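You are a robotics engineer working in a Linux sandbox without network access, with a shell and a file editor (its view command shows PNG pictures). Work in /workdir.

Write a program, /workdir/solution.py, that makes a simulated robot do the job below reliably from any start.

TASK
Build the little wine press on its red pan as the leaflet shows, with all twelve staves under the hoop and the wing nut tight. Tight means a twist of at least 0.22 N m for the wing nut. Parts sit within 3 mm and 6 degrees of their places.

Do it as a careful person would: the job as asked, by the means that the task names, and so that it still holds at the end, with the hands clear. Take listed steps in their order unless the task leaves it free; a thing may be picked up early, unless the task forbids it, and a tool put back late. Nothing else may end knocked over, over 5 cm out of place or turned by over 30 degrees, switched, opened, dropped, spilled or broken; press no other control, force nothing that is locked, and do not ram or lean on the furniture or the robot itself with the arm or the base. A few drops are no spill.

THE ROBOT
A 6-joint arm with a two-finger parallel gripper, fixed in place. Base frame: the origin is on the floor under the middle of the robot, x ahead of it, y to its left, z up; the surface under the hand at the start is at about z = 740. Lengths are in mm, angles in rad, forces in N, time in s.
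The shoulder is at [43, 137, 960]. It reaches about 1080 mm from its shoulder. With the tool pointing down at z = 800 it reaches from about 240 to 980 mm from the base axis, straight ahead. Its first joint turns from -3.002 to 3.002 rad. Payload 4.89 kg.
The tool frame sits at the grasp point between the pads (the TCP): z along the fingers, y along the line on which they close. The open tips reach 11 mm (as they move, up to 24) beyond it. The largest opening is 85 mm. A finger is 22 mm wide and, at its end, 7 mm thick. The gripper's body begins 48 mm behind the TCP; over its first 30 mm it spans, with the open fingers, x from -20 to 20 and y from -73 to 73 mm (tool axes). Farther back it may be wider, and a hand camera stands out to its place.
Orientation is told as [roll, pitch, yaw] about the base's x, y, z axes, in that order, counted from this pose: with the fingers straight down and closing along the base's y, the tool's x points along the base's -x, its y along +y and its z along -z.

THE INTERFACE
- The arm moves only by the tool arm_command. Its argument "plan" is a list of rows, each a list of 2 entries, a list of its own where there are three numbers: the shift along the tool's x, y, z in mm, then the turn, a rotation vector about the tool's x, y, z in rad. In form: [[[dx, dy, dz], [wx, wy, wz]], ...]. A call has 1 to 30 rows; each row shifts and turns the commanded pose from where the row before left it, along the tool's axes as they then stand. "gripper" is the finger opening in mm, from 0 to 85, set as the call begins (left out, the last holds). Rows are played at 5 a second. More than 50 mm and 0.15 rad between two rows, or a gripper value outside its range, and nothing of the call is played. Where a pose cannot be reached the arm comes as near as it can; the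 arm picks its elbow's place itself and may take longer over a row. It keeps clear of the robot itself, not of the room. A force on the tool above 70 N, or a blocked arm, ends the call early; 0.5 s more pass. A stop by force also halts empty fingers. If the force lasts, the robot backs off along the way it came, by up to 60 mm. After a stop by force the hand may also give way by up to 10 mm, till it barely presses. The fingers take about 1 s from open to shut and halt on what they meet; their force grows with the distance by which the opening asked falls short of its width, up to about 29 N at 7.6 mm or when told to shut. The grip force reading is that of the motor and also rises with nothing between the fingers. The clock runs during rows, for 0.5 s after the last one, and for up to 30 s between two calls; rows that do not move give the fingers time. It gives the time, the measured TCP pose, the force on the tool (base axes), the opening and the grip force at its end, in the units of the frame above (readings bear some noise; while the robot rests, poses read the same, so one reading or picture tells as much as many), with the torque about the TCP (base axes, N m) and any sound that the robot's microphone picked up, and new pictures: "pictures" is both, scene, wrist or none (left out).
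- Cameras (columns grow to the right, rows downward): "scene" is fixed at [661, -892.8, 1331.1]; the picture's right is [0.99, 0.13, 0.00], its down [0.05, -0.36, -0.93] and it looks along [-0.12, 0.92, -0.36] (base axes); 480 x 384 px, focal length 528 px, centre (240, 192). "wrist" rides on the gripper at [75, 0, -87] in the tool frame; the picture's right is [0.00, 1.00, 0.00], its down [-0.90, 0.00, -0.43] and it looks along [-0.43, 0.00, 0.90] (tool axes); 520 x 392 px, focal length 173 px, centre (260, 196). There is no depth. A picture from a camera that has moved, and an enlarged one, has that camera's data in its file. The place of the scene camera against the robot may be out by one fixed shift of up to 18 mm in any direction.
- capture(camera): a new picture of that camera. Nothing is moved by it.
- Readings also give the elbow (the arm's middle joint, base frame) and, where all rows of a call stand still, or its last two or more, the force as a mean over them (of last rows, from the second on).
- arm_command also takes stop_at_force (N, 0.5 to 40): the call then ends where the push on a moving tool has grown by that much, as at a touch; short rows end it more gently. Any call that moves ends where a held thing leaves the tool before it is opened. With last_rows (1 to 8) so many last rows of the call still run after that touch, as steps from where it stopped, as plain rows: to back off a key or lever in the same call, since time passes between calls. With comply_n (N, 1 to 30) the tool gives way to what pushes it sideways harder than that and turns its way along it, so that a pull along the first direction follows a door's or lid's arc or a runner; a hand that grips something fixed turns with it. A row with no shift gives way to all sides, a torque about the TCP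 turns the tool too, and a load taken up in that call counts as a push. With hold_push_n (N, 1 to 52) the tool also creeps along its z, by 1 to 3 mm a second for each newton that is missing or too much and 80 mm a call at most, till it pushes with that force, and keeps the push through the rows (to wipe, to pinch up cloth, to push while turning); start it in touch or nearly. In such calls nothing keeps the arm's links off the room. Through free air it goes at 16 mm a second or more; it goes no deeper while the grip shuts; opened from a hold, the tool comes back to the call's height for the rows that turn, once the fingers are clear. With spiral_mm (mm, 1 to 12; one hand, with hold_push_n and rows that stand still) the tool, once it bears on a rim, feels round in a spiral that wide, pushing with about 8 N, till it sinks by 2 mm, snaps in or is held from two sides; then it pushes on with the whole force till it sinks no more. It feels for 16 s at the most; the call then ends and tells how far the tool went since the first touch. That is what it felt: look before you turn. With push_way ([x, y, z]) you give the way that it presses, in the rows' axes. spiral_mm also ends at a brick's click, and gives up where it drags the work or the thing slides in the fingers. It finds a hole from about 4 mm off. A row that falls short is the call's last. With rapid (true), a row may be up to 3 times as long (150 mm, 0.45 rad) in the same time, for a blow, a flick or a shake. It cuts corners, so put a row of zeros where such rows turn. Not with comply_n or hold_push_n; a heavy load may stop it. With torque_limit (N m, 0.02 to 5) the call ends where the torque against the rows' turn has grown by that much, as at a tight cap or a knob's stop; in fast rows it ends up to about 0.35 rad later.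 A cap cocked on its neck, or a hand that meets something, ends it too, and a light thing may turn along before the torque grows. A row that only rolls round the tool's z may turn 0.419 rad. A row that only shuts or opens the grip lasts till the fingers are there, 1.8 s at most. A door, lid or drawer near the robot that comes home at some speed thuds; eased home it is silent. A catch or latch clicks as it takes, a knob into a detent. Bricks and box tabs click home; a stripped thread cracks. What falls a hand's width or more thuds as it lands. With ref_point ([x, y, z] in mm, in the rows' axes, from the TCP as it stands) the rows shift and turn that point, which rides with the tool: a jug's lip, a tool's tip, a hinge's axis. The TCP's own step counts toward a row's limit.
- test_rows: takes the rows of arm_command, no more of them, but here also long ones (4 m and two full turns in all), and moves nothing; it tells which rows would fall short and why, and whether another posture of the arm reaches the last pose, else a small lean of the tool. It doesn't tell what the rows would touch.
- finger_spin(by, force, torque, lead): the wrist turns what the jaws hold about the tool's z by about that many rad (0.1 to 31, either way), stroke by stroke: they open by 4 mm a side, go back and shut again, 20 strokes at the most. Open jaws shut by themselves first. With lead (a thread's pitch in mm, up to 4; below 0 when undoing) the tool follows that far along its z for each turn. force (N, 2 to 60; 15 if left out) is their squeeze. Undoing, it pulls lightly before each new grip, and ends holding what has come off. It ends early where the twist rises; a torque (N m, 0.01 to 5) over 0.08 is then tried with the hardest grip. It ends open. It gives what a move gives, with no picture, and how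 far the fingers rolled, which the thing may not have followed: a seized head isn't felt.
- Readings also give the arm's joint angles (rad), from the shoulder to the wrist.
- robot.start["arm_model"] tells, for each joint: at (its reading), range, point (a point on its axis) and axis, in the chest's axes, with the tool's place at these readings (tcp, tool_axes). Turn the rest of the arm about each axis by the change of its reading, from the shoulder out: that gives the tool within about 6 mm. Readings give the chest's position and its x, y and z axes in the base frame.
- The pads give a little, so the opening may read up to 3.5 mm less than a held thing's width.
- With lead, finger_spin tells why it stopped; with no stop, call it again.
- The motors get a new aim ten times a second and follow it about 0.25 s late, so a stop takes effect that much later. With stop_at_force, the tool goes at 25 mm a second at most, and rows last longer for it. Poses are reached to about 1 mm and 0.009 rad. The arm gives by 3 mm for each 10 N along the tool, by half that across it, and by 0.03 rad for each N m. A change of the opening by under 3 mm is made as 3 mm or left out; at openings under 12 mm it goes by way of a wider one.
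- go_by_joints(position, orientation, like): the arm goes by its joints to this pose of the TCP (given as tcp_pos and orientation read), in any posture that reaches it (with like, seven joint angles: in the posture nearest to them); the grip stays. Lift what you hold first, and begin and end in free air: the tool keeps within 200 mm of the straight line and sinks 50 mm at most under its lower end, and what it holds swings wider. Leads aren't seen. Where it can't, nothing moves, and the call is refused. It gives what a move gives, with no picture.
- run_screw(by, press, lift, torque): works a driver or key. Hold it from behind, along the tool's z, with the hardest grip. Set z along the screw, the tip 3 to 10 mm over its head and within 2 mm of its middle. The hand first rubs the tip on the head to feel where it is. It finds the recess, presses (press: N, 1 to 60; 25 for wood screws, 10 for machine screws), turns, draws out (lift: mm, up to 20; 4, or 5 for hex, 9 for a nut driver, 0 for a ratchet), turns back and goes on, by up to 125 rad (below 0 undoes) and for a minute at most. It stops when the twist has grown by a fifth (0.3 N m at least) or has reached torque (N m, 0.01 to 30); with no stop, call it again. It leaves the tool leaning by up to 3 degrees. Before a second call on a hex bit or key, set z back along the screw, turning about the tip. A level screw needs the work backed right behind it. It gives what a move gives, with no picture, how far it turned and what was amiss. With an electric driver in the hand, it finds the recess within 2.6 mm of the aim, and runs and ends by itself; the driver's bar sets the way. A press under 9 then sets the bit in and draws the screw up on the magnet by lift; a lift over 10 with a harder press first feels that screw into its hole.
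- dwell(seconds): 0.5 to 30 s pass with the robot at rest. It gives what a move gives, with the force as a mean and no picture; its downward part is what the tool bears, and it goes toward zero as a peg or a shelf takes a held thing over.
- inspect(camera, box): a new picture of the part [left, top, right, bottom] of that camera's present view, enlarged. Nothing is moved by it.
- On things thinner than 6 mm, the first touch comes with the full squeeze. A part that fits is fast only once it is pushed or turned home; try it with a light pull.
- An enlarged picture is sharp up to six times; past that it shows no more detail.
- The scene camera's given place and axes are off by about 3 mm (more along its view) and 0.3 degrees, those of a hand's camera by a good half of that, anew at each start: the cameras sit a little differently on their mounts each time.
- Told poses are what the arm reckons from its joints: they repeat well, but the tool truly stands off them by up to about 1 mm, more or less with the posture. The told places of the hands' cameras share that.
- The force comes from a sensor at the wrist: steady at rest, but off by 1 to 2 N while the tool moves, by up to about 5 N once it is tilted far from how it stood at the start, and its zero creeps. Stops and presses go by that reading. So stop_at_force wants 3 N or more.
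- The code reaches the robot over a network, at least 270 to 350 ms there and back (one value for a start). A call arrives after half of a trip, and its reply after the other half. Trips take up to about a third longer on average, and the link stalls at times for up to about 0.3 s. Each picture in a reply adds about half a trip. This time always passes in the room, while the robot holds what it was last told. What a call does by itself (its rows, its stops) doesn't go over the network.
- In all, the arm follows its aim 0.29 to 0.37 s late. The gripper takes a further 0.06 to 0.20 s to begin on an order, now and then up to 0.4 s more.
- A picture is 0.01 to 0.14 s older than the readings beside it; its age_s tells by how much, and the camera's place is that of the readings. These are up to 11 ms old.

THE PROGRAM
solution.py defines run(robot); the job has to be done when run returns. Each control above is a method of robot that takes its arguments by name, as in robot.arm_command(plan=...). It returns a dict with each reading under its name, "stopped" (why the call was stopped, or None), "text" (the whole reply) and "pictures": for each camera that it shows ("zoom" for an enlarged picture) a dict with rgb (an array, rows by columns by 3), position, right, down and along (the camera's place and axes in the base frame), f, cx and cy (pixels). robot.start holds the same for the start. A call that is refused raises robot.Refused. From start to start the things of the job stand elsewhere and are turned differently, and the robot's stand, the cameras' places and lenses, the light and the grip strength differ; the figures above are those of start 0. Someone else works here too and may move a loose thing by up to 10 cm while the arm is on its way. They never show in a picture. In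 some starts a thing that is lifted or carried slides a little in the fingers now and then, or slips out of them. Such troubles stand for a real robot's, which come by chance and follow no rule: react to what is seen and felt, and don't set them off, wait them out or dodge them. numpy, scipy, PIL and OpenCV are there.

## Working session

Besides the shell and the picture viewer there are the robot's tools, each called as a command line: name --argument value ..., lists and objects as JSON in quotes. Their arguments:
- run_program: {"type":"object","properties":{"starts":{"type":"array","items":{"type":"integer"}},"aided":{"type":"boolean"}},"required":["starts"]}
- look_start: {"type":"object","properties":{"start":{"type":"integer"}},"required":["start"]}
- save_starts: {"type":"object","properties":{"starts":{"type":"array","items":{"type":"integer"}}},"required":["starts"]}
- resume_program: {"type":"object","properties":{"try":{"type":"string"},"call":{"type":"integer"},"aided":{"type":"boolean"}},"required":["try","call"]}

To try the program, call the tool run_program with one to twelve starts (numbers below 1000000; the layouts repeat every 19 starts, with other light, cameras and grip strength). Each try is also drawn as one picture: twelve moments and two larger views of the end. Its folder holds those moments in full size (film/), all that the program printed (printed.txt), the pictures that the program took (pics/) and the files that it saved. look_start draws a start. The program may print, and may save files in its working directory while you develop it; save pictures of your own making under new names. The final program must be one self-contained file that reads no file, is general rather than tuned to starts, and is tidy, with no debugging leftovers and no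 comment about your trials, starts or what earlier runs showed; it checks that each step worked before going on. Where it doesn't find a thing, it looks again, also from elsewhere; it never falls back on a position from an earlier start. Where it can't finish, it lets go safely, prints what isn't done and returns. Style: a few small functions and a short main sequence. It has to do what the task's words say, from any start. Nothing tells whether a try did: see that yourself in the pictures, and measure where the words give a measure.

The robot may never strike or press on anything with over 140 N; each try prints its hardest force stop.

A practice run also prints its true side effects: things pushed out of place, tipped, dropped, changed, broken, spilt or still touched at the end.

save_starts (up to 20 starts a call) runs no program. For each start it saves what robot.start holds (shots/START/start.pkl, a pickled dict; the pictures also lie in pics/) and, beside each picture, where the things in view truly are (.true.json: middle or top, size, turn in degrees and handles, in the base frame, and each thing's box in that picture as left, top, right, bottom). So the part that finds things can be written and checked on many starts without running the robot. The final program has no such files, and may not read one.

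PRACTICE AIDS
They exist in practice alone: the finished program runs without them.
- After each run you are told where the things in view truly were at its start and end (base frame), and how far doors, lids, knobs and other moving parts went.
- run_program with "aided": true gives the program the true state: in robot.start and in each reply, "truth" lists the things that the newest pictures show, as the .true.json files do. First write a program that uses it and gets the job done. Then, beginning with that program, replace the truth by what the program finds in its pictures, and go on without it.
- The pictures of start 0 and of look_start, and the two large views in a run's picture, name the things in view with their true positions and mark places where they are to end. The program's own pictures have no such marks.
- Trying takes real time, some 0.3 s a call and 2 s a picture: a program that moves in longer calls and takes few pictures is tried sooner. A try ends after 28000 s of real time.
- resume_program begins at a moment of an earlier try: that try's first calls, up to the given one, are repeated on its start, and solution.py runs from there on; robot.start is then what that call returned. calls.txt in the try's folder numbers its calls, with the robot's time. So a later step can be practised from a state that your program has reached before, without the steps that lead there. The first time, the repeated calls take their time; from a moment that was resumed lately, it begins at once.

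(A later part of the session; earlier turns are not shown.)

```bash
cd /workdir; ls; ls src dev runs; wc -l src/*.py
```

```text
dev
pics
runs
shots
solution.py
src
start0
tmp
dev:
base0.py
dims.py
lib.py
mont.py
viz.py

runs:
002_start1
003_start7
004_start2
005_start1
006_start3
006_start4
006_start5
007_start0
007_start1
007_start10
007_start2
007_start6
007_start7
007_start8
007_start9
008_start11
008_start12
008_start13
008_start14
008_start15
008_start16
008_start17
008_start18
009_start20
010_start2

src:
a_geo.py
b_parts.py
c_fit.py
d_find.py
e_arm.py
  164 src/a_geo.py
  100 src/b_parts.py
  107 src/c_fit.py
   67 src/d_find.py
  151 src/e_arm.py
  589 total
```

```bash
cd /workdir; cat src/a_geo.py src/b_parts.py
```

```text
"""Builds the little wine press: half-moon boards, blocks, plate, staves, hoop, washer, wing nut.

Every part is found by matching a model of its edges to pictures of the hand's camera. A grasp is
chosen that is in reach and clear of the other things both where the part lies and where it goes;
a part that lies wrongly is first stood upright. Lengths are in mm, poses are 4 x 4 matrices.
"""
import functools
import itertools

import cv2
import numpy as np
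from scipy import ndimage
from scipy.spatial.transform import Rotation

UP = np.array([0.0, 0.0, 1.0])


# ---------------------------------------------------------------- poses

def pose(shift=(0, 0, 0), turn=(0, 0, 0)):
    """A pose from a shift and a rotation vector."""
    T = np.eye(4)
    T[:3, :3] = cv2.Rodrigues(np.array(turn, float))[0]
    T[:3, 3] = shift
    return T


def flat(x, y, z, yaw=0.0):
    return pose((x, y, z), (0, 0, yaw))


def inv(T):
    return np.linalg.inv(T)


def apply(T, points):
    return np.asarray(points, float) @ T[:3, :3].T + T[:3, 3]


def moved(T, shift=(0, 0, 0), turn=(0, 0, 0)):
    """T shifted, and turned about its own origin, along the base's axes."""
    out = pose(T[:3, 3] + shift, turn)
    out[:3, :3] = out[:3, :3] @ T[:3, :3]
    return out


def turn_of(T):
    return Rotation.from_matrix(T[:3, :3]).as_rotvec()


def yaw_of(T):
    return np.arctan2(T[1, 0], T[0, 0])


def norm(v):
    return np.linalg.norm(v, axis=-1)


def unit(v):
    return v / np.maximum(norm(v), 1e-9)[..., None]


def angle(a, b):
    return np.arccos(np.clip(unit(a) @ unit(b), -1, 1))


def wrap(a):
    return (a + np.pi) % (2 * np.pi) - np.pi


# ---------------------------------------------------------------- shapes

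def circle(radius, corners=36, phase=0.0):
    a = phase + np.arange(corners) * 2 * np.pi / corners
    return radius * np.c_[np.cos(a), np.sin(a)]


def rect(x0, x1, y0, y1):
    return np.array([[x0, y0], [x1, y0], [x1, y1], [x0, y1]], float)


def at_height(outline, z):
    return np.c_[outline, np.full(len(outline), float(z))]


class Solid:
    """A convex prism over an outline; it may taper upward and have a round bore."""

    def __init__(self, outline, z0, z1, taper=1.0, bore=0.0):
        self.low, self.high, self.bore = at_height(outline, z0), at_height(outline * taper, z1), bore
        sides = unit(np.cross(np.roll(self.low, -1, 0) - self.low, self.high - self.low))
        self.normals = np.vstack([sides, UP, -UP])
        self.offsets = np.r_[np.sum(sides * self.low, 1), z1, -z0]

    def edges(self):
        """Each edge as its two ends and the normals of the faces that meet in it."""
        n = len(self.low)
        for i in range(n):
            j, side = (i + 1) % n, self.normals[i]
            yield self.low[i], self.low[j], side, -UP
            yield self.high[i], self.high[j], side, UP
            yield self.low[j], self.high[j], side, self.normals[j]
        if self.bore:
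            yield from loop_edges(at_height(circle(self.bore, 24), self.high[0, 2]), UP)
            yield from loop_edges(at_height(circle(self.bore, 24), self.low[0, 2]), -UP)

    def holds(self, points):
        inside = np.all(points @ self.normals.T < self.offsets, -1)
        return inside & (norm(points[..., :2]) >= self.bore)

    def hides(self, points, eye):
        """Which points the solid hides from the eye."""
        way = eye - points
        room, rate = self.offsets - 0.4 - points @ self.normals.T, way @ self.normals.T
        t = room / np.where(np.abs(rate) < 1e-9, 1e-9, rate)
        enter, leave = np.where(rate < 0, t, 0).max(1), np.where(rate >= 0, t, 1).min(1)
        hidden = np.maximum(enter, 0) < np.minimum(leave, 1)
        if self.bore:
            widest = np.maximum(*(norm((points + way * s[:, None])[:, :2]) for s in (enter, leave)))
            hidden &= widest > self.bore + 0.4
        return hidden


def box(x0, x1, y0, y1, z0, z1):
    return Solid(rect(x0, x1, y0, y1), z0, z1)


def loop_edges(corners, normal):
    for a, b in zip(corners, np.roll(corners, -1, 0)):
        yield a, b, normal, normal


class Shape:
    """Solids and lines drawn on level faces, with points spread along all their edges."""

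    def __init__(self, solids, lines=(), step=2.5):
        self.solids = solids
        edges = [e for s in solids for e in s.edges()] + [e for c in lines for e in loop_edges(c, UP)]
        samples = []
        for a, b, first, second in edges:
            count = max(1, int(round(norm(b - a) / step)))
            for t in (np.arange(count) + 0.5) / count:
                samples.append([a + (b - a) * t, unit(b - a), first, second])
        samples = np.array(samples)
        points, first, second = samples[:, 0], samples[:, 2], samples[:, 3]
        bend = np.sum(first * second, 1)
        filled = sum(self.holds(points + 0.2 * (i * first + j * second)) for i in (-1, 1) for j in (-1, 1))
        keep = (bend > 0.9) | (filled % 2 == 1)
        self.points, self.tangents, self.first, self.second = samples[keep].transpose(1, 0, 2)
        self.sharp = ((bend < 0.9) | (bend > 0.99999))[keep]
        self.low, self.high = self.points.min(0), self.points.max(0)
        self.middle, self.radius = (self.low + self.high) / 2, norm(self.high - self.low) / 2

    def holds(self, points):
        return np.any([s.holds(points) for s in self.solids], 0)

    def hides(self, points, eye):
        return np.any([s.hides(points, eye) for s in self.solids], 0)

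    def outline(self, eye):
        """Indices of the edge points that show from the eye."""
        first, second = (np.sum(n * (eye - self.points), 1) > 0 for n in (self.first, self.second))
        shown = np.flatnonzero(np.where(self.sharp, first | second, first != second))
        return shown[~self.hides(self.points[shown], eye)]


# ---------------------------------------------------------------- the kit

FLOOR, POCKET_TOP, SPINDLE_TOP, POCKET_RADIUS = 35.0, 51.0, 141.0, 60.0
BOARD_THICKNESS = 10.0


def pan_shape():
    walls = [at_height(circle(r / np.cos(np.pi / 12), 12, np.pi / 12), POCKET_TOP) for r in (50.6, 69.8)]
    pocket = at_height(rect(POCKET_RADIUS - 6.65, POCKET_RADIUS + 6.65, -12.6, 12.6), POCKET_TOP)
    pockets = [apply(flat(0, 0, 0, k * np.pi / 6), pocket) for k in range(12)]
    spindle = [Solid(circle(6, 24), FLOOR, SPINDLE_TOP - 1), Solid(circle(6, 24), SPINDLE_TOP - 1, SPINDLE_TOP, 5 / 6)]
    return Shape(spindle, walls + pockets + [at_height(circle(96.3, 72), POCKET_TOP - 2)])


def moon_shape():
    start = np.arcsin(8 / 49)
    a = np.linspace(start, np.pi - start, 21)
    ear = np.array([[8.1, 3], [48.9, 3], [49 * np.cos(start), 8], [8.1, 8]])
    return Shape([Solid(49 * np.c_[np.cos(a), np.sin(a)], 0, 14), Solid(ear, 0, 14), Solid((ear * [-1, 1])[::-1], 0, 14),
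                  box(-35.8, 35.8, 16.3, 32, 14, 27.8), box(-16.7, 16.7, 16.3, 32, 27.8, 31.8)])


PAN = pan_shape()
RIB_AND_SPOUT = Shape([box(-4.5, 4.5, -125, -98, 30, 36)], [at_height(rect(s, s + 38, -1.5, 1.5), FLOOR + 7) for s in (-47, 9)])
BOARD = Shape([box(-158, 158, -134, 134, 0, BOARD_THICKNESS)], step=4)
SOCKET = Shape([box(-15.5, 15.5, -9.5, 9.5, 0, 16)])


def fingertip(gap):
    """How far the tips reach beyond the TCP at this opening."""
    return np.sqrt(57.5 ** 2 - (gap / 2 - 5.5) ** 2) - 33.3


def grips(point, across, width, bite, leans, way=-UP, cost=0.0):
    """Grasps that close along `across` round a point `bite` mm behind the tips, leaning about that line."""
    found = []
    for side, lean in itertools.product((1, -1), np.radians(leans)):
        y = side * np.array(across, float)
        T = np.eye(4)
        T[:3, :3] = np.c_[np.cross(y, way), y, way]
        T[:3, 3] = point
        T = T @ pose(turn=(0, lean, 0)) @ pose((0, 0, bite - fingertip(width) - 11 * abs(np.sin(lean))))
        found.append(Grip(T, width, cost + abs(lean)))
    return found


class Grip:
    """The tool's pose in a part's frame, the width that it closes on, and how little it is liked."""

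    def __init__(self, tool, width, cost):
        self.tool, self.width, self.cost = tool, width, cost


class Kind:
    """A sort of part: its shape, the turns that leave it alike, its grasps, and the ways it can lie."""

    def __init__(self, name, shape, twins, grasps, rests=()):
        self.name, self.shape = name, shape
        self.twins = [pose(turn=t) if len(t) == 3 else t for t in twins]
        self.grasps = sorted(grasps, key=lambda g: g.cost)
        self.round = len(twins) > 20 and name != "washer" or name == "washer"
        self.rests = [np.eye(4)] + [pose(turn=t) for t in rests]


def spins(count):
    return [flat(0, 0, 0, 2 * np.pi * k / count) for k in range(count)]


def both(first, second):
    return [a @ b for a in first for b in second]


X, Y = (1, 0, 0), (0, 1, 0)
OVER = [np.eye(4), pose(turn=(np.pi, 0, 0))]
LEANS = (0, 8, -8, 16, -16, 24, -24, 32, -32)
STEEP = (40, -40, 50, -50, 58, -58, 66, -66)

MOON = Kind("half-moon board", moon_shape(), spins(1),
            grips((0, 25.5, 22), X, 72, 4, LEANS)
            + [g for x in (-24, 24) for g in grips((x, 24.2, 22), Y, 16, 4, LEANS, cost=0.5)],
            [(np.pi / 2, 0, 0), (np.pi * 0.8, 0, 0), (np.pi * 1.15, 0, 0)])
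BLOCK = Kind("pale block", Shape([box(-9, 9, -33, 33, -9, 9)]),
             both(OVER, [pose(turn=(0, k * np.pi / 2, 0)) for k in range(4)]),
             grips((0, 0, 0), Y, 66, 5, LEANS)
             + [g for y in (0, 12, 24) for g in grips((0, y, 0), X, 18, 3, LEANS, cost=0.5)],
             [(np.pi / 2, 0, 0)])
PLATE = Kind("red plate", Shape([Solid(circle(37.8, 48), 0, 7, bore=6.7), Solid(circle(15), 7, 21, bore=6.7)]), spins(24),
             grips((0, 0, 14), Y, 30, 5, LEANS), [(np.pi, 0, 0)])
STAVE = Kind("oak stave", Shape([box(-6, 6, -12, 12, -42.5, 42.5)]), both(OVER, spins(2)),
             grips((0, 0, 34), X, 12, 12, LEANS + STEEP) + grips((0, 0, 34), Y, 24, 7, LEANS + STEEP, cost=0.3),
             [(0, np.pi / 2, 0), (np.pi / 2, 0, 0)])
HOOP = Kind("hoop", Shape([Solid(circle(74.9, 72), 0, 16.5, 71.4 / 74.9, bore=53)]), spins(24),
            grips((0, 63.5, 10), Y, 21, 7, LEANS), [(np.pi, 0, 0)])
WASHER = Kind("brass washer", Shape([Solid(circle(16), -4.5, 4.5, bore=6.7)], step=1.5), both(OVER, spins(24)),
              grips((0, 0, 0), Y, 32, 2.7, LEANS), [(np.pi / 2, 0, 0)])
NUT = Kind("wing nut", Shape([Solid(circle(13), 0, 26, bore=6.5), box(12, 28.8, -4.2, 4.2, 11.8, 31.7),
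                              box(-28.8, -12, -4.2, 4.2, 11.8, 31.7)], step=1.5), spins(2),
           grips((0, 0, 22), X, 58, 8, LEANS + STEEP), [(np.pi / 2, 0, 0), (np.pi, 0, 0)])
```

```bash
cd /workdir; cat src/c_fit.py src/d_find.py src/e_arm.py
```

```text
# ---------------------------------------------------------------- fitting models to pictures

class View:
    """A picture of the hand's camera, with the pose of the camera and the things that block its sight."""

    def __init__(self, picture, mount, hand=None):
        self.told = np.eye(4)
        axes = np.array([picture[k] for k in ("right", "down", "along")], float).T
        self.told[:3, :3] = Rotation.from_matrix(axes).as_matrix()
        self.told[:3, 3] = picture["position"]
        self.camera = self.told @ mount
        self.f, self.centre = picture["f"], np.array([picture["cx"], picture["cy"]]) - 0.5
        self.image = cv2.GaussianBlur(np.float32(picture["rgb"]), (0, 0), 0.8)
        self.blockers = [hand] if hand else []
        self.open = np.ones(self.image.shape[:2], np.float32)
        for solid in hand[0].solids if hand else []:
            corners = self.project(apply(hand[1], np.vstack([solid.low, solid.high])))[0]
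            cv2.fillConvexPoly(self.open, cv2.convexHull(np.int32(np.clip(corners, -2e4, 2e4))), 0)

    def project(self, points):
        """Pixels and depths of points."""
        local = (points - self.camera[:3, 3]) @ self.camera[:3, :3]
        depth = np.maximum(local[..., 2], 1.0)
        return self.centre + self.f * local[..., :2] / depth[..., None], depth

    def covers(self, pixels, border=2):
        return np.all((pixels > border) & (pixels < np.array(self.image.shape[1::-1]) - 1 - border), -1)

    def colours(self, pixels, image=None):
        x, y = np.float32(pixels[..., 0]), np.float32(pixels[..., 1])
        return cv2.remap(self.image if image is None else image, x, y, cv2.INTER_LINEAR, borderMode=cv2.BORDER_REPLICATE)

    def shows(self, points, blockers=()):
        """Which points lie in the picture with nothing known in front of them."""
        seen, eye = self.covers(self.project(points)[0], 4), self.camera[:3, 3]
        for shape, T in [*self.blockers, *blockers]:
            way, to_middle = unit(points - eye), apply(T, shape.middle) - eye
            near = np.flatnonzero(seen & (norm(np.cross(way, to_middle)) < shape.radius + 2))
            if len(near):
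                back = inv(T)
                seen[near] = ~shape.hides(apply(back, points[near]), apply(back, eye))
        return seen


def visible_edges(shape, T, view, blockers):
    shown = shape.outline(apply(inv(T), view.camera[:3, 3]))
    return shown[view.shows(apply(T, shape.points[shown]), blockers)]


def match_edges(shape, T, view, shown, reach):
    """Looks across each model edge for a picture edge: (its pixel, the way across, its weight, the miss in mm)."""
    points = apply(T, shape.points[shown])
    pixels, depth = view.project(points)
    along = unit(view.project(points + shape.tangents[shown] @ T[:3, :3].T)[0] - pixels)
    across, scale = along[:, ::-1] * [1, -1], view.f / depth
    stride = np.maximum(0.5, reach * scale / 12)
    steps = np.arange(-14, 15) * stride[:, None]
    line = pixels[:, None] + steps[..., None] * across[:, None]
    strips = [view.colours(line + (k * np.maximum(1.2, 0.5 * scale))[:, None, None] * along[:, None])
              for k in (-2, -1, 0, 1, 2)]
    profile = np.mean(strips, 0)
    slope = norm(profile[:, 2:] - profile[:, :-2]) / (2 * stride[:, None])
    skew = norm(np.mean(strips[:2], 0) - np.mean(strips[3:], 0))[:, 1:-1] / (3 * np.maximum(1.2, 0.5 * scale))[:, None]
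    contrast = np.maximum(slope - skew, 0) / (norm(profile[:, 1:-1]) + 60)
    strength = (contrast ** 2 / (contrast ** 2 + 0.008 ** 2) * (1 + 0.1 * np.log(contrast / 0.03 + 1e-3)))[:, 1:-1]
    peak = (slope[:, 1:-1] >= slope[:, 2:]) & (slope[:, 1:-1] >= slope[:, :-2])
    nearness = np.exp(-0.5 * (steps[:, 2:-2] / np.maximum(1.5, 0.7 * reach * scale)[:, None]) ** 2)
    best, rows = np.argmax(strength * peak * nearness, 1), np.arange(len(shown))
    a, b, c = (slope[rows, best + k] for k in range(3))
    offset = steps[rows, best + 2] + stride * np.clip((a - c) / np.minimum(2 * (a - 2 * b + c), -1e-6), -0.5, 0.5)
    weight = np.clip((strength * peak)[rows, best], 0, 1)
    return pixels + offset[:, None] * across, across, weight, offset / scale


def edge_rows(shape, T, view, shown, reach):
    """Weighted least-squares rows for a small move of the shape and of the camera, and the share that matches."""
    _, across, weight, miss = match_edges(shape, T, view, shown, reach)
    points = apply(T, shape.points[shown])
    local = apply(inv(view.camera), points)
    push = np.c_[across, -np.sum(across * local[:, :2], 1) / local[:, 2]]
    in_base = push @ view.camera[:3, :3].T
    rows = np.c_[in_base, np.cross(points - apply(T, shape.middle), in_base), -push, -np.cross(local, push)]
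    slack = np.maximum(0.4 * reach, 0.6 * local[:, 2] / view.f)
    root = np.sqrt(weight) / (1 + (miss / slack) ** 2)
    return rows * root[:, None], miss * root, weight * np.exp(-0.5 * (miss / slack) ** 2)


FREE = np.diag(1 / np.array([30, 30, 30, 0.7, 0.7, 0.7]))
LEVEL = np.diag(1 / np.array([30, 30, 0.05, 1e-4, 1e-4, 0.7]))


def fit(shape, T, views, blockers=(), stiffness=FREE, reaches=(4, 3, 2, 1.5, 1, 1)):
    """Moves the shape onto the edges in the pictures. Gives its pose and the share of its edges that match."""
    drift, share = np.zeros(6), 0.0
    for reach in reaches:
        sets = [(view, visible_edges(shape, T, view, blockers)) for view in views]
        found = [edge_rows(shape, T, view, shown, reach) for view, shown in sets if len(shown) > 5]
        if not found:
            return T, 0.0
        rows, miss, matches = (np.concatenate(part) for part in zip(*found))
        step = np.linalg.lstsq(np.vstack([rows[:, :6], stiffness]), np.r_[miss, -stiffness @ drift], rcond=None)[0]
        middle = apply(T, shape.middle)
        T = pose(middle + step[:3], step[3:]) @ pose(-middle) @ T
        drift, share = drift + step, matches.sum() / (len(matches) + 5)
    return T, share


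# ---------------------------------------------------------------- searching for things

class EdgeMap:
    """The edges that several pictures agree on, in level layers over a patch of the table."""

    def __init__(self, views, low, high, cell):
        self.views, self.low, self.cell, self.layers = views, np.array(low, float), cell, {}
        x, y = (np.arange(a, b, cell) for a, b in zip(low, high))
        self.grid = np.stack(np.meshgrid(x, y), -1)
        self.pitch = 2 * cell

    def layer(self, level):
        """Edge directions at one height, as complex numbers of twice the angle and of size 0 to 1."""
        if level not in self.layers:
            points = np.dstack([self.grid, np.full(self.grid.shape[:2], level * self.pitch)])
            total, count = 0.0, 0.0
            for view in self.views:
                pixels = view.project(points)[0]
                seen = view.covers(pixels) & (view.colours(pixels, view.open) > 0.5)
                image = np.log(view.colours(pixels) + 25)
                gx, gy = (cv2.Sobel(image, cv2.CV_32F, *d, scale=1 / 8) for d in ((1, 0), (0, 1)))
                cos, sin, power = (cv2.GaussianBlur(np.sum(a, 2), (0, 0), 0.7) for a in (gx * gx - gy * gy, 2 * gx * gy, gx * gx + gy * gy))
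                strongest = cv2.dilate(power, np.ones((3, 3)))
                total = total + seen * (cos + 1j * sin) / (0.5 * power + 0.5 * strongest + 0.015 ** 2)
                count = count + seen
            self.layers[level] = np.complex64(total / np.maximum(count, 1.3))
        return self.layers[level]

    def score(self, points, tangents):
        """For each cell, how well these edges match with the origin over it."""
        margin = int(np.abs(points[:, :2]).max() / self.cell) + 2
        rows, columns = self.grid.shape[:2]
        total = np.zeros((rows + 2 * margin, columns + 2 * margin), np.complex64)
        phases = np.complex64(-np.exp(-2j * np.arctan2(tangents[:, 1], tangents[:, 0])))
        for (x, y), z, phase in zip(margin - np.int32(np.round(points[:, :2] / self.cell)), points[:, 2], phases):
            total[y:y + rows, x:x + columns] += self.layer(int(round(z / self.pitch))) * phase
        return total.real[margin:-margin, margin:-margin] / (len(points) + 3)

    def search(self, shape, poses, count):
        """The best places for a shape that takes one of these turns and heights, as (score, pose)."""
        best, which = np.full(self.grid.shape[:2], -1.0), np.zeros(self.grid.shape[:2], int)
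        for k, T in enumerate(poses):
            score = self.score(*top_edges(shape, T))
            which[score > best] = k
            best = np.maximum(best, score)
        peaks = np.argwhere(best == ndimage.maximum_filter(best, int(14 / self.cell) | 1))
        peaks = sorted(map(tuple, peaks), key=lambda cell: -best[cell])[:count]
        return [(best[cell], moved(poses[which[cell]], (*self.grid[cell], 0))) for cell in peaks]


def top_edges(shape, T, most=70):
    """Points and directions of the edges that show from straight above."""
    up = T[2, :3]
    shown = shape.outline(shape.middle + 1e4 * up)
    facing = np.maximum(shape.first[shown] @ up, shape.second[shown] @ up) > 0.3
    shown = shown[(facing | ~shape.sharp[shown]) & (np.abs(shape.tangents[shown] @ up) < 0.6)]
    shown = shown[np.unique(np.linspace(0, len(shown) - 1, most).astype(int))]
    return apply(T, shape.points[shown]), shape.tangents[shown] @ T[:3, :3].T


def resting(shape, rest, ground, yaws):
    """Poses with the shape's middle over the origin, lying in this way on the ground."""
    middle = apply(rest, shape.middle)
    lying = moved(rest, (-middle[0], -middle[1], ground - apply(rest, shape.points)[:, 2].min()))
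    return [flat(0, 0, 0, yaw) @ lying for yaw in yaws]


# ---------------------------------------------------------------- the arm

DOWN = np.diag([-1.0, 1.0, -1.0, 1.0])
CAMERA = np.array([75.0, 0.0, -87.0])
OPEN = 85.0


def hand_boxes(gap):
    """The hand as boxes (x0, x1, y0, y1, z0, z1) in the tool frame; the last three lie behind the camera's sight."""
    tip, y = fingertip(gap), gap / 2
    finger = [(-11, 11, y, y + 7.5, tip - 38, tip), (-8, 8, y, y + 13, tip - 38, tip - 8),
              (-14, 14, y + 1, y + 22, tip - 50, tip - 36), (-20, 20, y + 1, y + 32, -70, tip - 44)]
    mirrored = [(x0, x1, -y1, -y0, z0, z1) for x0, x1, y0, y1, z0, z1 in finger]
    return np.array(finger + mirrored + [(-20, 20, -73, 73, -80, -48), (-64, 38, -75, 75, -125, -78),
                                         (-43, 43, -43, 43, -240, -100), (38, 100, -16, 16, -130, -79)], float)


@functools.lru_cache(None)
def hand_shape(gap):
    return Shape([box(*b) for b in hand_boxes(gap)[:-3]], step=50)


class Reach:
    """Where the arm's joints stand for a pose of the tool, with the elbow up."""

    def __init__(self, start):
        model = start["arm_model"]
        points, side = np.array(model["point"]) + start["chest position"], np.array(model["axis"][1])
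        self.shoulder = points[0]
        self.upper, self.fore = (norm(np.cross(points[b] - points[a], side)) for a, b in ((1, 3), (3, 4)))
        self.offset = (points[5] - points[0]) @ side
        self.wrist = abs((points[6] - points[5]) @ np.array(model["axis"][5]))
        self.tool = (np.array(model["tcp"]) + start["chest position"] - points[5]) @ np.array(model["tool_axes"][2])

    def wrist_axes(self, position, way):
        """The wrist's middle, the direction of the elbow's axis, and that of the wrist's second axis."""
        middle = position - self.tool * way
        x, y = (middle - self.shoulder)[:2]
        heading = np.arctan2(y, x) - np.arcsin(min(1.0, self.offset / np.hypot(x, y)))
        side = np.array([-np.sin(heading), np.cos(heading), 0])
        return middle, side, unit(np.cross(way, side))

    def span(self, position, way):
        middle, side, axis = self.wrist_axes(position, way)
        return middle - self.wrist * axis - self.offset * side - self.shoulder

    def roll(self, T):
        axis = self.wrist_axes(T[:3, 3], T[:3, 2])[2]
        return np.arctan2(axis @ T[:3, 1], -axis @ T[:3, 0])

    def allows(self, T):
        side = self.wrist_axes(T[:3, 3], T[:3, 2])[1]
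        stretch = norm(self.span(T[:3, 3], T[:3, 2]))
        return 230 < stretch < self.upper + self.fore - 12 and abs(self.roll(T)) < 2.95 and abs(side @ T[:3, 2]) < 0.93

    def leaning(self, position, way):
        """The tool's direction, leaned outward as far as it takes to reach the position."""
        axis = np.cross(-UP, unit((position - self.shoulder) * [1, 1, 0]))
        for _ in range(80):
            if norm(self.span(position, way)) < self.upper + self.fore - 12:
                break
            way = pose(turn=0.01 * axis)[:3, :3] @ way
        return way

    def tool_pose(self, position, way, roll):
        way = self.leaning(position, unit(way))
        x = -self.wrist_axes(position, way)[2]
        T = pose(position)
        T[:3, :3] = np.c_[x, np.cross(way, x), way]
        return T @ flat(0, 0, 0, roll)

    def links(self, T):
        """Middles of balls of 65 mm radius that hold the wrist and the forearm."""
        middle, side, axis = self.wrist_axes(T[:3, 3], T[:3, 2])
        span = self.span(T[:3, 3], T[:3, 2])
        along = (self.upper ** 2 - self.fore ** 2 + span @ span) / (2 * norm(span))
        elbow = unit(span) * along + np.cross(unit(span), side) * np.sqrt(max(0.0, self.upper ** 2 - along ** 2))
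        bend = middle - self.wrist * axis
        forearm = self.shoulder + np.linspace(span, elbow, 6)
        return np.vstack([middle, (middle + bend) / 2, bend, (bend + forearm[0]) / 2, forearm])

    def between(self, A, B, step=35.0):
        """Poses on the straight way from A to B, the last one included, starting and ending softly."""
        rolls = self.roll(A), self.roll(B)
        size = max(norm(B[:3, 3] - A[:3, 3]) / step, (abs(rolls[1] - rolls[0]) + angle(A[:3, 2], B[:3, 2])) / 0.12)
        weights = np.ones(int(np.ceil(size)) + 1)
        weights[[0, -1]] = 0.5
        shares = np.cumsum(weights) / weights.sum()
        return [self.tool_pose(*((1 - s) * a + s * b for a, b in ((A[:3, 3], B[:3, 3]), (A[:3, 2], B[:3, 2]), rolls)))
                for s in shares]


class Arm:
    """Sends poses as rows, and keeps track of where the tool is and where it is told to be."""

    def __init__(self, robot):
        self.robot, self.reach, self.mount = robot, Reach(robot.start), np.eye(4)
        self.read(robot.start)
        self.aim = self.at
        picture = robot.start["pictures"]["wrist"]
        self.camera = inv(self.at) @ View(picture, self.mount).told
        self.f, self.size = picture["f"], np.array(picture["rgb"].shape[1::-1])

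    def read(self, reply):
        self.reply, self.gap, self.stopped = reply, reply["finger_gap"], reply["stopped"]
        self.at = pose(reply["tcp_pos"], Rotation.from_euler("xyz", reply["orientation"]).as_rotvec()) @ DOWN

    def send(self, poses, **options):
        steps = [inv(a) @ b for a, b in zip([self.aim] + poses, poses)]
        self.read(self.robot.arm_command(plan=[[s[:3, 3].tolist(), turn_of(s).tolist()] for s in steps], **options))
        miss = inv(poses[-1]) @ self.at
        close = not self.stopped and norm(miss[:3, 3]) < 1.3 and norm(turn_of(miss)) < 0.012
        self.aim = poses[-1] @ pose(0.25 * miss[:3, 3], 0.25 * turn_of(miss)) if close else self.at

    def follow(self, poses, **options):
        """Goes through the poses; false where the move was stopped."""
        fine, last = [], self.aim
        for T in poses:
            shift, turn = T[:3, 3] - last[:3, 3], turn_of(T @ inv(last))
            count = int(max(norm(shift) / 48, norm(turn) / 0.145)) + 1
            fine += [moved(last, shift * k / count, turn * k / count) for k in range(1, count + 1)]
            last = T
        for k in range(0, len(fine), 30):
            self.send(fine[k:k + 30], **options)
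            if self.stopped:
                break
        return not self.stopped

    def line(self, T, step=20.0, **options):
        count = int(norm(T[:3, 3] - self.aim[:3, 3]) / step) + 1
        shift, turn = T[:3, 3] - self.aim[:3, 3], turn_of(T @ inv(self.aim))
        return self.follow([moved(self.aim, shift * k / count, turn * k / count) for k in range(1, count + 1)], **options)

    def jaws(self, gap):
        self.send([self.aim] * 3, gripper=float(np.clip(gap, 0, OPEN)))

    def view(self, picture):
        return View(picture, self.mount, (hand_shape(round(self.gap)), self.at))

    def look(self, points=None, window=None):
        """A picture enlarged round these points, or to this window of the camera's whole view."""
        if window is None:
            local = apply(inv(self.at @ self.camera), points)
            pixels = self.size / 2 + self.f * local[:, :2] / np.maximum(local[:, 2:], 20)
            middle = np.clip((pixels.min(0) + pixels.max(0)) / 2, 0, self.size)
            half = self.size / 2 * np.clip(np.max((np.ptp(pixels, axis=0) + 6) / self.size), 1 / 6, 1)
            middle = np.clip(middle, half, self.size - half)
            window = [*(middle - half), *(middle + half)]
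        return self.view(self.robot.inspect(camera="wrist", box=[int(round(v)) for v in window])["pictures"]["zoom"])
```

```bash
cd /workdir; cat dev/lib.py dev/viz.py dev/mont.py dev/base0.py; cat solution.py | head -80
```

```text
import sys,glob,pickle,json,time;sys.path.insert(0,'/workdir/dev')
import viz;from mont import mont
for _f in sorted(glob.glob('/workdir/src/*.py')): exec(compile(open(_f).read(),_f,'exec'))
def overlay(shape,T,v,bl=(),im=None,col=(0,255,0)):
    if im is None: im=cv2.resize(np.uint8(np.clip(v.image[...,::-1]*1.2,0,255)),None,fx=2,fy=2,interpolation=cv2.INTER_CUBIC)
    sh=visible_edges(shape,T,v,bl)
    for p in v.project(apply(T,shape.points[sh]))[0]: cv2.circle(im,tuple(np.int32((p*2+0.5)*8)),10,col,-1,cv2.LINE_AA,3)
    return im
def truth(s):
    return json.load(open(f'/workdir/shots/{s%19}/pics/000_scene.true.json'))['things']
def true_pan(s):
    t=truth(s)[0];y=np.radians(t['yaw']);return flat(t['centre'][0]-15*np.sin(y),t['centre'][1]+15*np.cos(y),740,y)
class FakeRobot:
    def __init__(s,n): s.start=pickle.load(open(f'/workdir/shots/{n}/start.pkl','rb'))
import cv2,numpy as np,json,glob,os
def load(f):
    f=f[:-4] if f.endswith('.png') else f
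    d=json.load(open(f+'.json'))
    for k in ('position','right','down','along'): d[k]=np.array(d[k],float)
    d['rgb']=cv2.imread(f+'.png')[...,::-1].copy()
    return d
def project(pic,P):
    d=np.asarray(P,float)-pic['position']; z=d@pic['along']
    return np.stack([pic['cx']+pic['f']*(d@pic['right'])/z,pic['cy']+pic['f']*(d@pic['down'])/z],-1)
def ray(pic,u,v):
    return pic['along']+pic['right']*(u-pic['cx'])/pic['f']+pic['down']*(v-pic['cy'])/pic['f']
def hit(pic,u,v,z):
    d=ray(pic,u,v); return pic['position']+d*(z-pic['position'][2])/d[2]
def plane(pic,o,ex,ey,hx,hy,res,grid=10,lab=None):
    "image with columns along ex, rows along -ey"
    o,ex,ey=map(lambda a:np.array(a,float),(o,ex,ey))
    xs=np.arange(-hx,hx+1e-6,res); ys=np.arange(hy,-hy-1e-6,-res)
    P=o+xs[None,:,None]*ex+ys[:,None,None]*ey
    uv=(project(pic,P)-0.5).astype(np.float32)
    im=cv2.remap(pic['rgb'][...,::-1].copy(),uv[...,0],uv[...,1],cv2.INTER_CUBIC)
    if grid:
        lab=lab or (0,0)
        for g in np.arange(np.ceil((lab[0]-hx)/grid)*grid,lab[0]+hx,grid):
            c=int(round((g-lab[0]+hx)/res)); cv2.putText(im,'%d'%g,(c-8,10),0,0.35,(255,255,0),1)
            for h in np.arange(np.ceil((lab[1]-hy)/grid)*grid,lab[1]+hy,grid):
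                r=int(round((hy-(h-lab[1]))/res)); cv2.drawMarker(im,(c,r),(255,255,0),cv2.MARKER_CROSS,4,1)
        for h in np.arange(np.ceil((lab[1]-hy)/grid)*grid,lab[1]+hy,grid):
            r=int(round((hy-(h-lab[1]))/res)); cv2.putText(im,'%d'%h,(0,r+4),0,0.35,(255,255,0),1)
    return im
def top(pic,c,z,half,res,yaw=0,grid=10,absolute=False):
    ex=np.array([np.cos(yaw),np.sin(yaw),0]);ey=np.array([-np.sin(yaw),np.cos(yaw),0])
    return plane(pic,[c[0],c[1],z],ex,ey,half,half,res,grid,(c[0],c[1]) if absolute else None)
def side(pic,c,hx,hz,res,grid=10,ex=None):
    if ex is None:
        d=np.array(c)-pic['position']; ex=np.array([d[1],-d[0],0]); ex/=np.linalg.norm(ex)
    return plane(pic,c,ex,[0,0,1],hx,hz,res,grid,(0,c[2]))
import cv2,numpy as np,glob,sys,os
def mont(files,cols,scale=1.0,out='/workdir/tmp/a.png',size=None):
    I=[]
    for f in files:
        im=cv2.imread(f) if isinstance(f,str) else f
        if size is None: size=(im.shape[1],im.shape[0])
        s=min(size[0]/im.shape[1],size[1]/im.shape[0])*scale
        im=cv2.resize(im,None,fx=s,fy=s,interpolation=cv2.INTER_CUBIC if s>1 else cv2.INTER_AREA)
        c=np.zeros((int(size[1]*scale)+2,int(size[0]*scale)+2,3),np.uint8); c[:im.shape[0],:im.shape[1]]=im
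        if isinstance(f,str): cv2.putText(c,os.path.basename(f)[:-4],(3,14),0,0.5,(0,255,255),1)
        I.append(c)
    while len(I)%cols: I.append(I[0]*0)
    cv2.imwrite(out,np.vstack([np.hstack(I[i:i+cols]) for i in range(0,len(I),cols)]))
if __name__=='__main__':
    mont(sys.argv[3:],int(sys.argv[1]),float(sys.argv[2]))
import time
import numpy as np
import cv2
from scipy.spatial.transform import Rotation as Rot

DOWN = np.diag([-1.0, 1.0, -1.0])
CAM = np.array([75.0, 0.0, -87.0])

def tool_rot(rpy):
    return Rot.from_euler('xyz', rpy).as_matrix() @ DOWN

class Arm:
    def __init__(s, robot):
        s.robot = robot
        s.take(robot.start)
    def take(s, r):
        s.r = r
        s.p = np.array(r['tcp_pos'], float)
        s.R = tool_rot(r['orientation'])
        return r
    def rows(s, p0, R0, p, R, step=45, turn=0.14):
        rv = Rot.from_matrix(R0.T @ R).as_rotvec()
        n = int(max(1, np.ceil(np.linalg.norm(p - p0) / step), np.ceil(np.linalg.norm(rv) / turn)))
        out = []
        for i in range(n):
            Ri = R0 @ Rot.from_rotvec(rv * i / n).as_matrix()
            out.append([(Ri.T @ (p - p0) / n).tolist(), (rv / n).tolist()])
        return out
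    def go(s, p, R=None, step=45, **kw):
        R = s.R if R is None else R
        rows = s.rows(s.p, s.R, np.array(p, float), R, step)
        for i in range(0, len(rows), 30):
            r = s.take(s.robot.arm_command(plan=rows[i:i + 30], **kw))
            if r['stopped']:
                print('stopped', r['stopped']); break
        return r
    def show(s, tag=''):
        r = s.r
        print(tag, r['time'], r['tcp_pos'], r['orientation'], 'F', r['ft_force'], 'M', r['moment'], 'gap', r['finger_gap'], r['grip_force'], r['stopped'])

def project(pic, P):
    d = np.asarray(P, float) - pic['position']
    z = d @ pic['along']
    return np.stack([pic['cx'] + pic['f'] * (d @ pic['right']) / z, pic['cy'] + pic['f'] * (d @ pic['down']) / z], -1)

def zoom(arm, P, half):
    pic = arm.robot.capture(camera='wrist')['pictures']['wrist']
    u, v = project(pic, P)
    w = half * pic['f'] / ((np.array(P) - pic['position']) @ pic['along'])
    r = arm.robot.inspect(camera='wrist', box=[int(max(0, u - w * 1.32)), int(max(0, v - w)), int(min(520, u + w * 1.32)), int(min(392, v + w))])
    return r['pictures']['zoom']
import time
import numpy as np
import cv2
from scipy.spatial.transform import Rotation as Rot

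DOWN = np.diag([-1.0, 1.0, -1.0])
CAM = np.array([75.0, 0.0, -87.0])

def tool_rot(rpy):
    return Rot.from_euler('xyz', rpy).as_matrix() @ DOWN

class Arm:
    def __init__(s, robot):
        s.robot = robot
        s.take(robot.start)
    def take(s, r):
        s.r = r
        s.p = np.array(r['tcp_pos'], float)
        s.R = tool_rot(r['orientation'])
        return r
    def rows(s, p0, R0, p, R, step=45, turn=0.14):
        rv = Rot.from_matrix(R0.T @ R).as_rotvec()
        n = int(max(1, np.ceil(np.linalg.norm(p - p0) / step), np.ceil(np.linalg.norm(rv) / turn)))
        out = []
        for i in range(n):
            Ri = R0 @ Rot.from_rotvec(rv * i / n).as_matrix()
            out.append([(Ri.T @ (p - p0) / n).tolist(), (rv / n).tolist()])
        return out
    def go(s, p, R=None, step=45, **kw):
        R = s.R if R is None else R
        rows = s.rows(s.p, s.R, np.array(p, float), R, step)
        for i in range(0, len(rows), 30):
            r = s.take(s.robot.arm_command(plan=rows[i:i + 30], **kw))
            if r['stopped']:
                print('stopped', r['stopped']); break
        return r
    def show(s, tag=''):
        r = s.r
        print(tag, r['time'], r['tcp_pos'], r['orientation'], 'F', r['ft_force'], 'M', r['moment'], 'gap', r['finger_gap'], r['grip_force'], r['stopped'])

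def project(pic, P):
    d = np.asarray(P, float) - pic['position']
    z = d @ pic['along']
    return np.stack([pic['cx'] + pic['f'] * (d @ pic['right']) / z, pic['cy'] + pic['f'] * (d @ pic['down']) / z], -1)

def zoom(arm, P, half):
    pic = arm.robot.capture(camera='wrist')['pictures']['wrist']
    u, v = project(pic, P)
    w = half * pic['f'] / ((np.array(P) - pic['position']) @ pic['along'])
    r = arm.robot.inspect(camera='wrist', box=[int(max(0, u - w * 1.32)), int(max(0, v - w)), int(min(520, u + w * 1.32)), int(min(392, v + w))])
    return r['pictures']['zoom']
def run(robot):
    a = Arm(robot)
    a.go([480,-20,900],tool_rot([0,0,0]),gripper=0); a.show()
    def seq(row,n,f):
        o=[]
        for i in range(n):
            a.take(robot.arm_command(plan=[row])); o.append(f())
        print(row,o)
    seq([[0.3,0,0],[0,0,0]],12,lambda:a.p[0].item())
    seq([[-0.3,0,0],[0,0,0]],8,lambda:a.p[0].item())
    seq([[0,0.3,0],[0,0,0]],8,lambda:a.p[1].item())
    seq([[0,1.3,0],[0,0,0]],6,lambda:a.p[1].item())
    seq([[0,0,0.3],[0,0,0]],8,lambda:a.p[2].item())
    seq([[0,0,0],[0,0.003,0]],10,lambda:a.r['orientation'][1])
    seq([[0,0,0],[0,0,0.003]],10,lambda:a.r['orientation'][2])
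    a.show()
    a.go([480,-20,790],tool_rot([0,0,0])); a.show()
    for st,F in ((5,5),(1,5)):
        a.take(robot.arm_command(plan=[[[0,0,st],[0,0,0]]]*30,stop_at_force=F)); a.show('touch')
        a.take(robot.arm_command(plan=[[[0,0,0],[0,0,0]]]*2)); a.show('still')
        a.take(robot.arm_command(plan=[[[0,0,-10],[0,0,0]]])); a.show('up10')
    a.take(robot.arm_command(plan=[[[0,0,0],[0,0,0]]]*15,hold_push_n=10)); a.show('push');print(a.r['text'][:200])
    a.take(robot.arm_command(plan=[[[0,0,-10],[0,0,0]]])); a.show('up10')
    print(robot.test_rows(plan=[[[-600,0,0],[0,0,0]]]))
```

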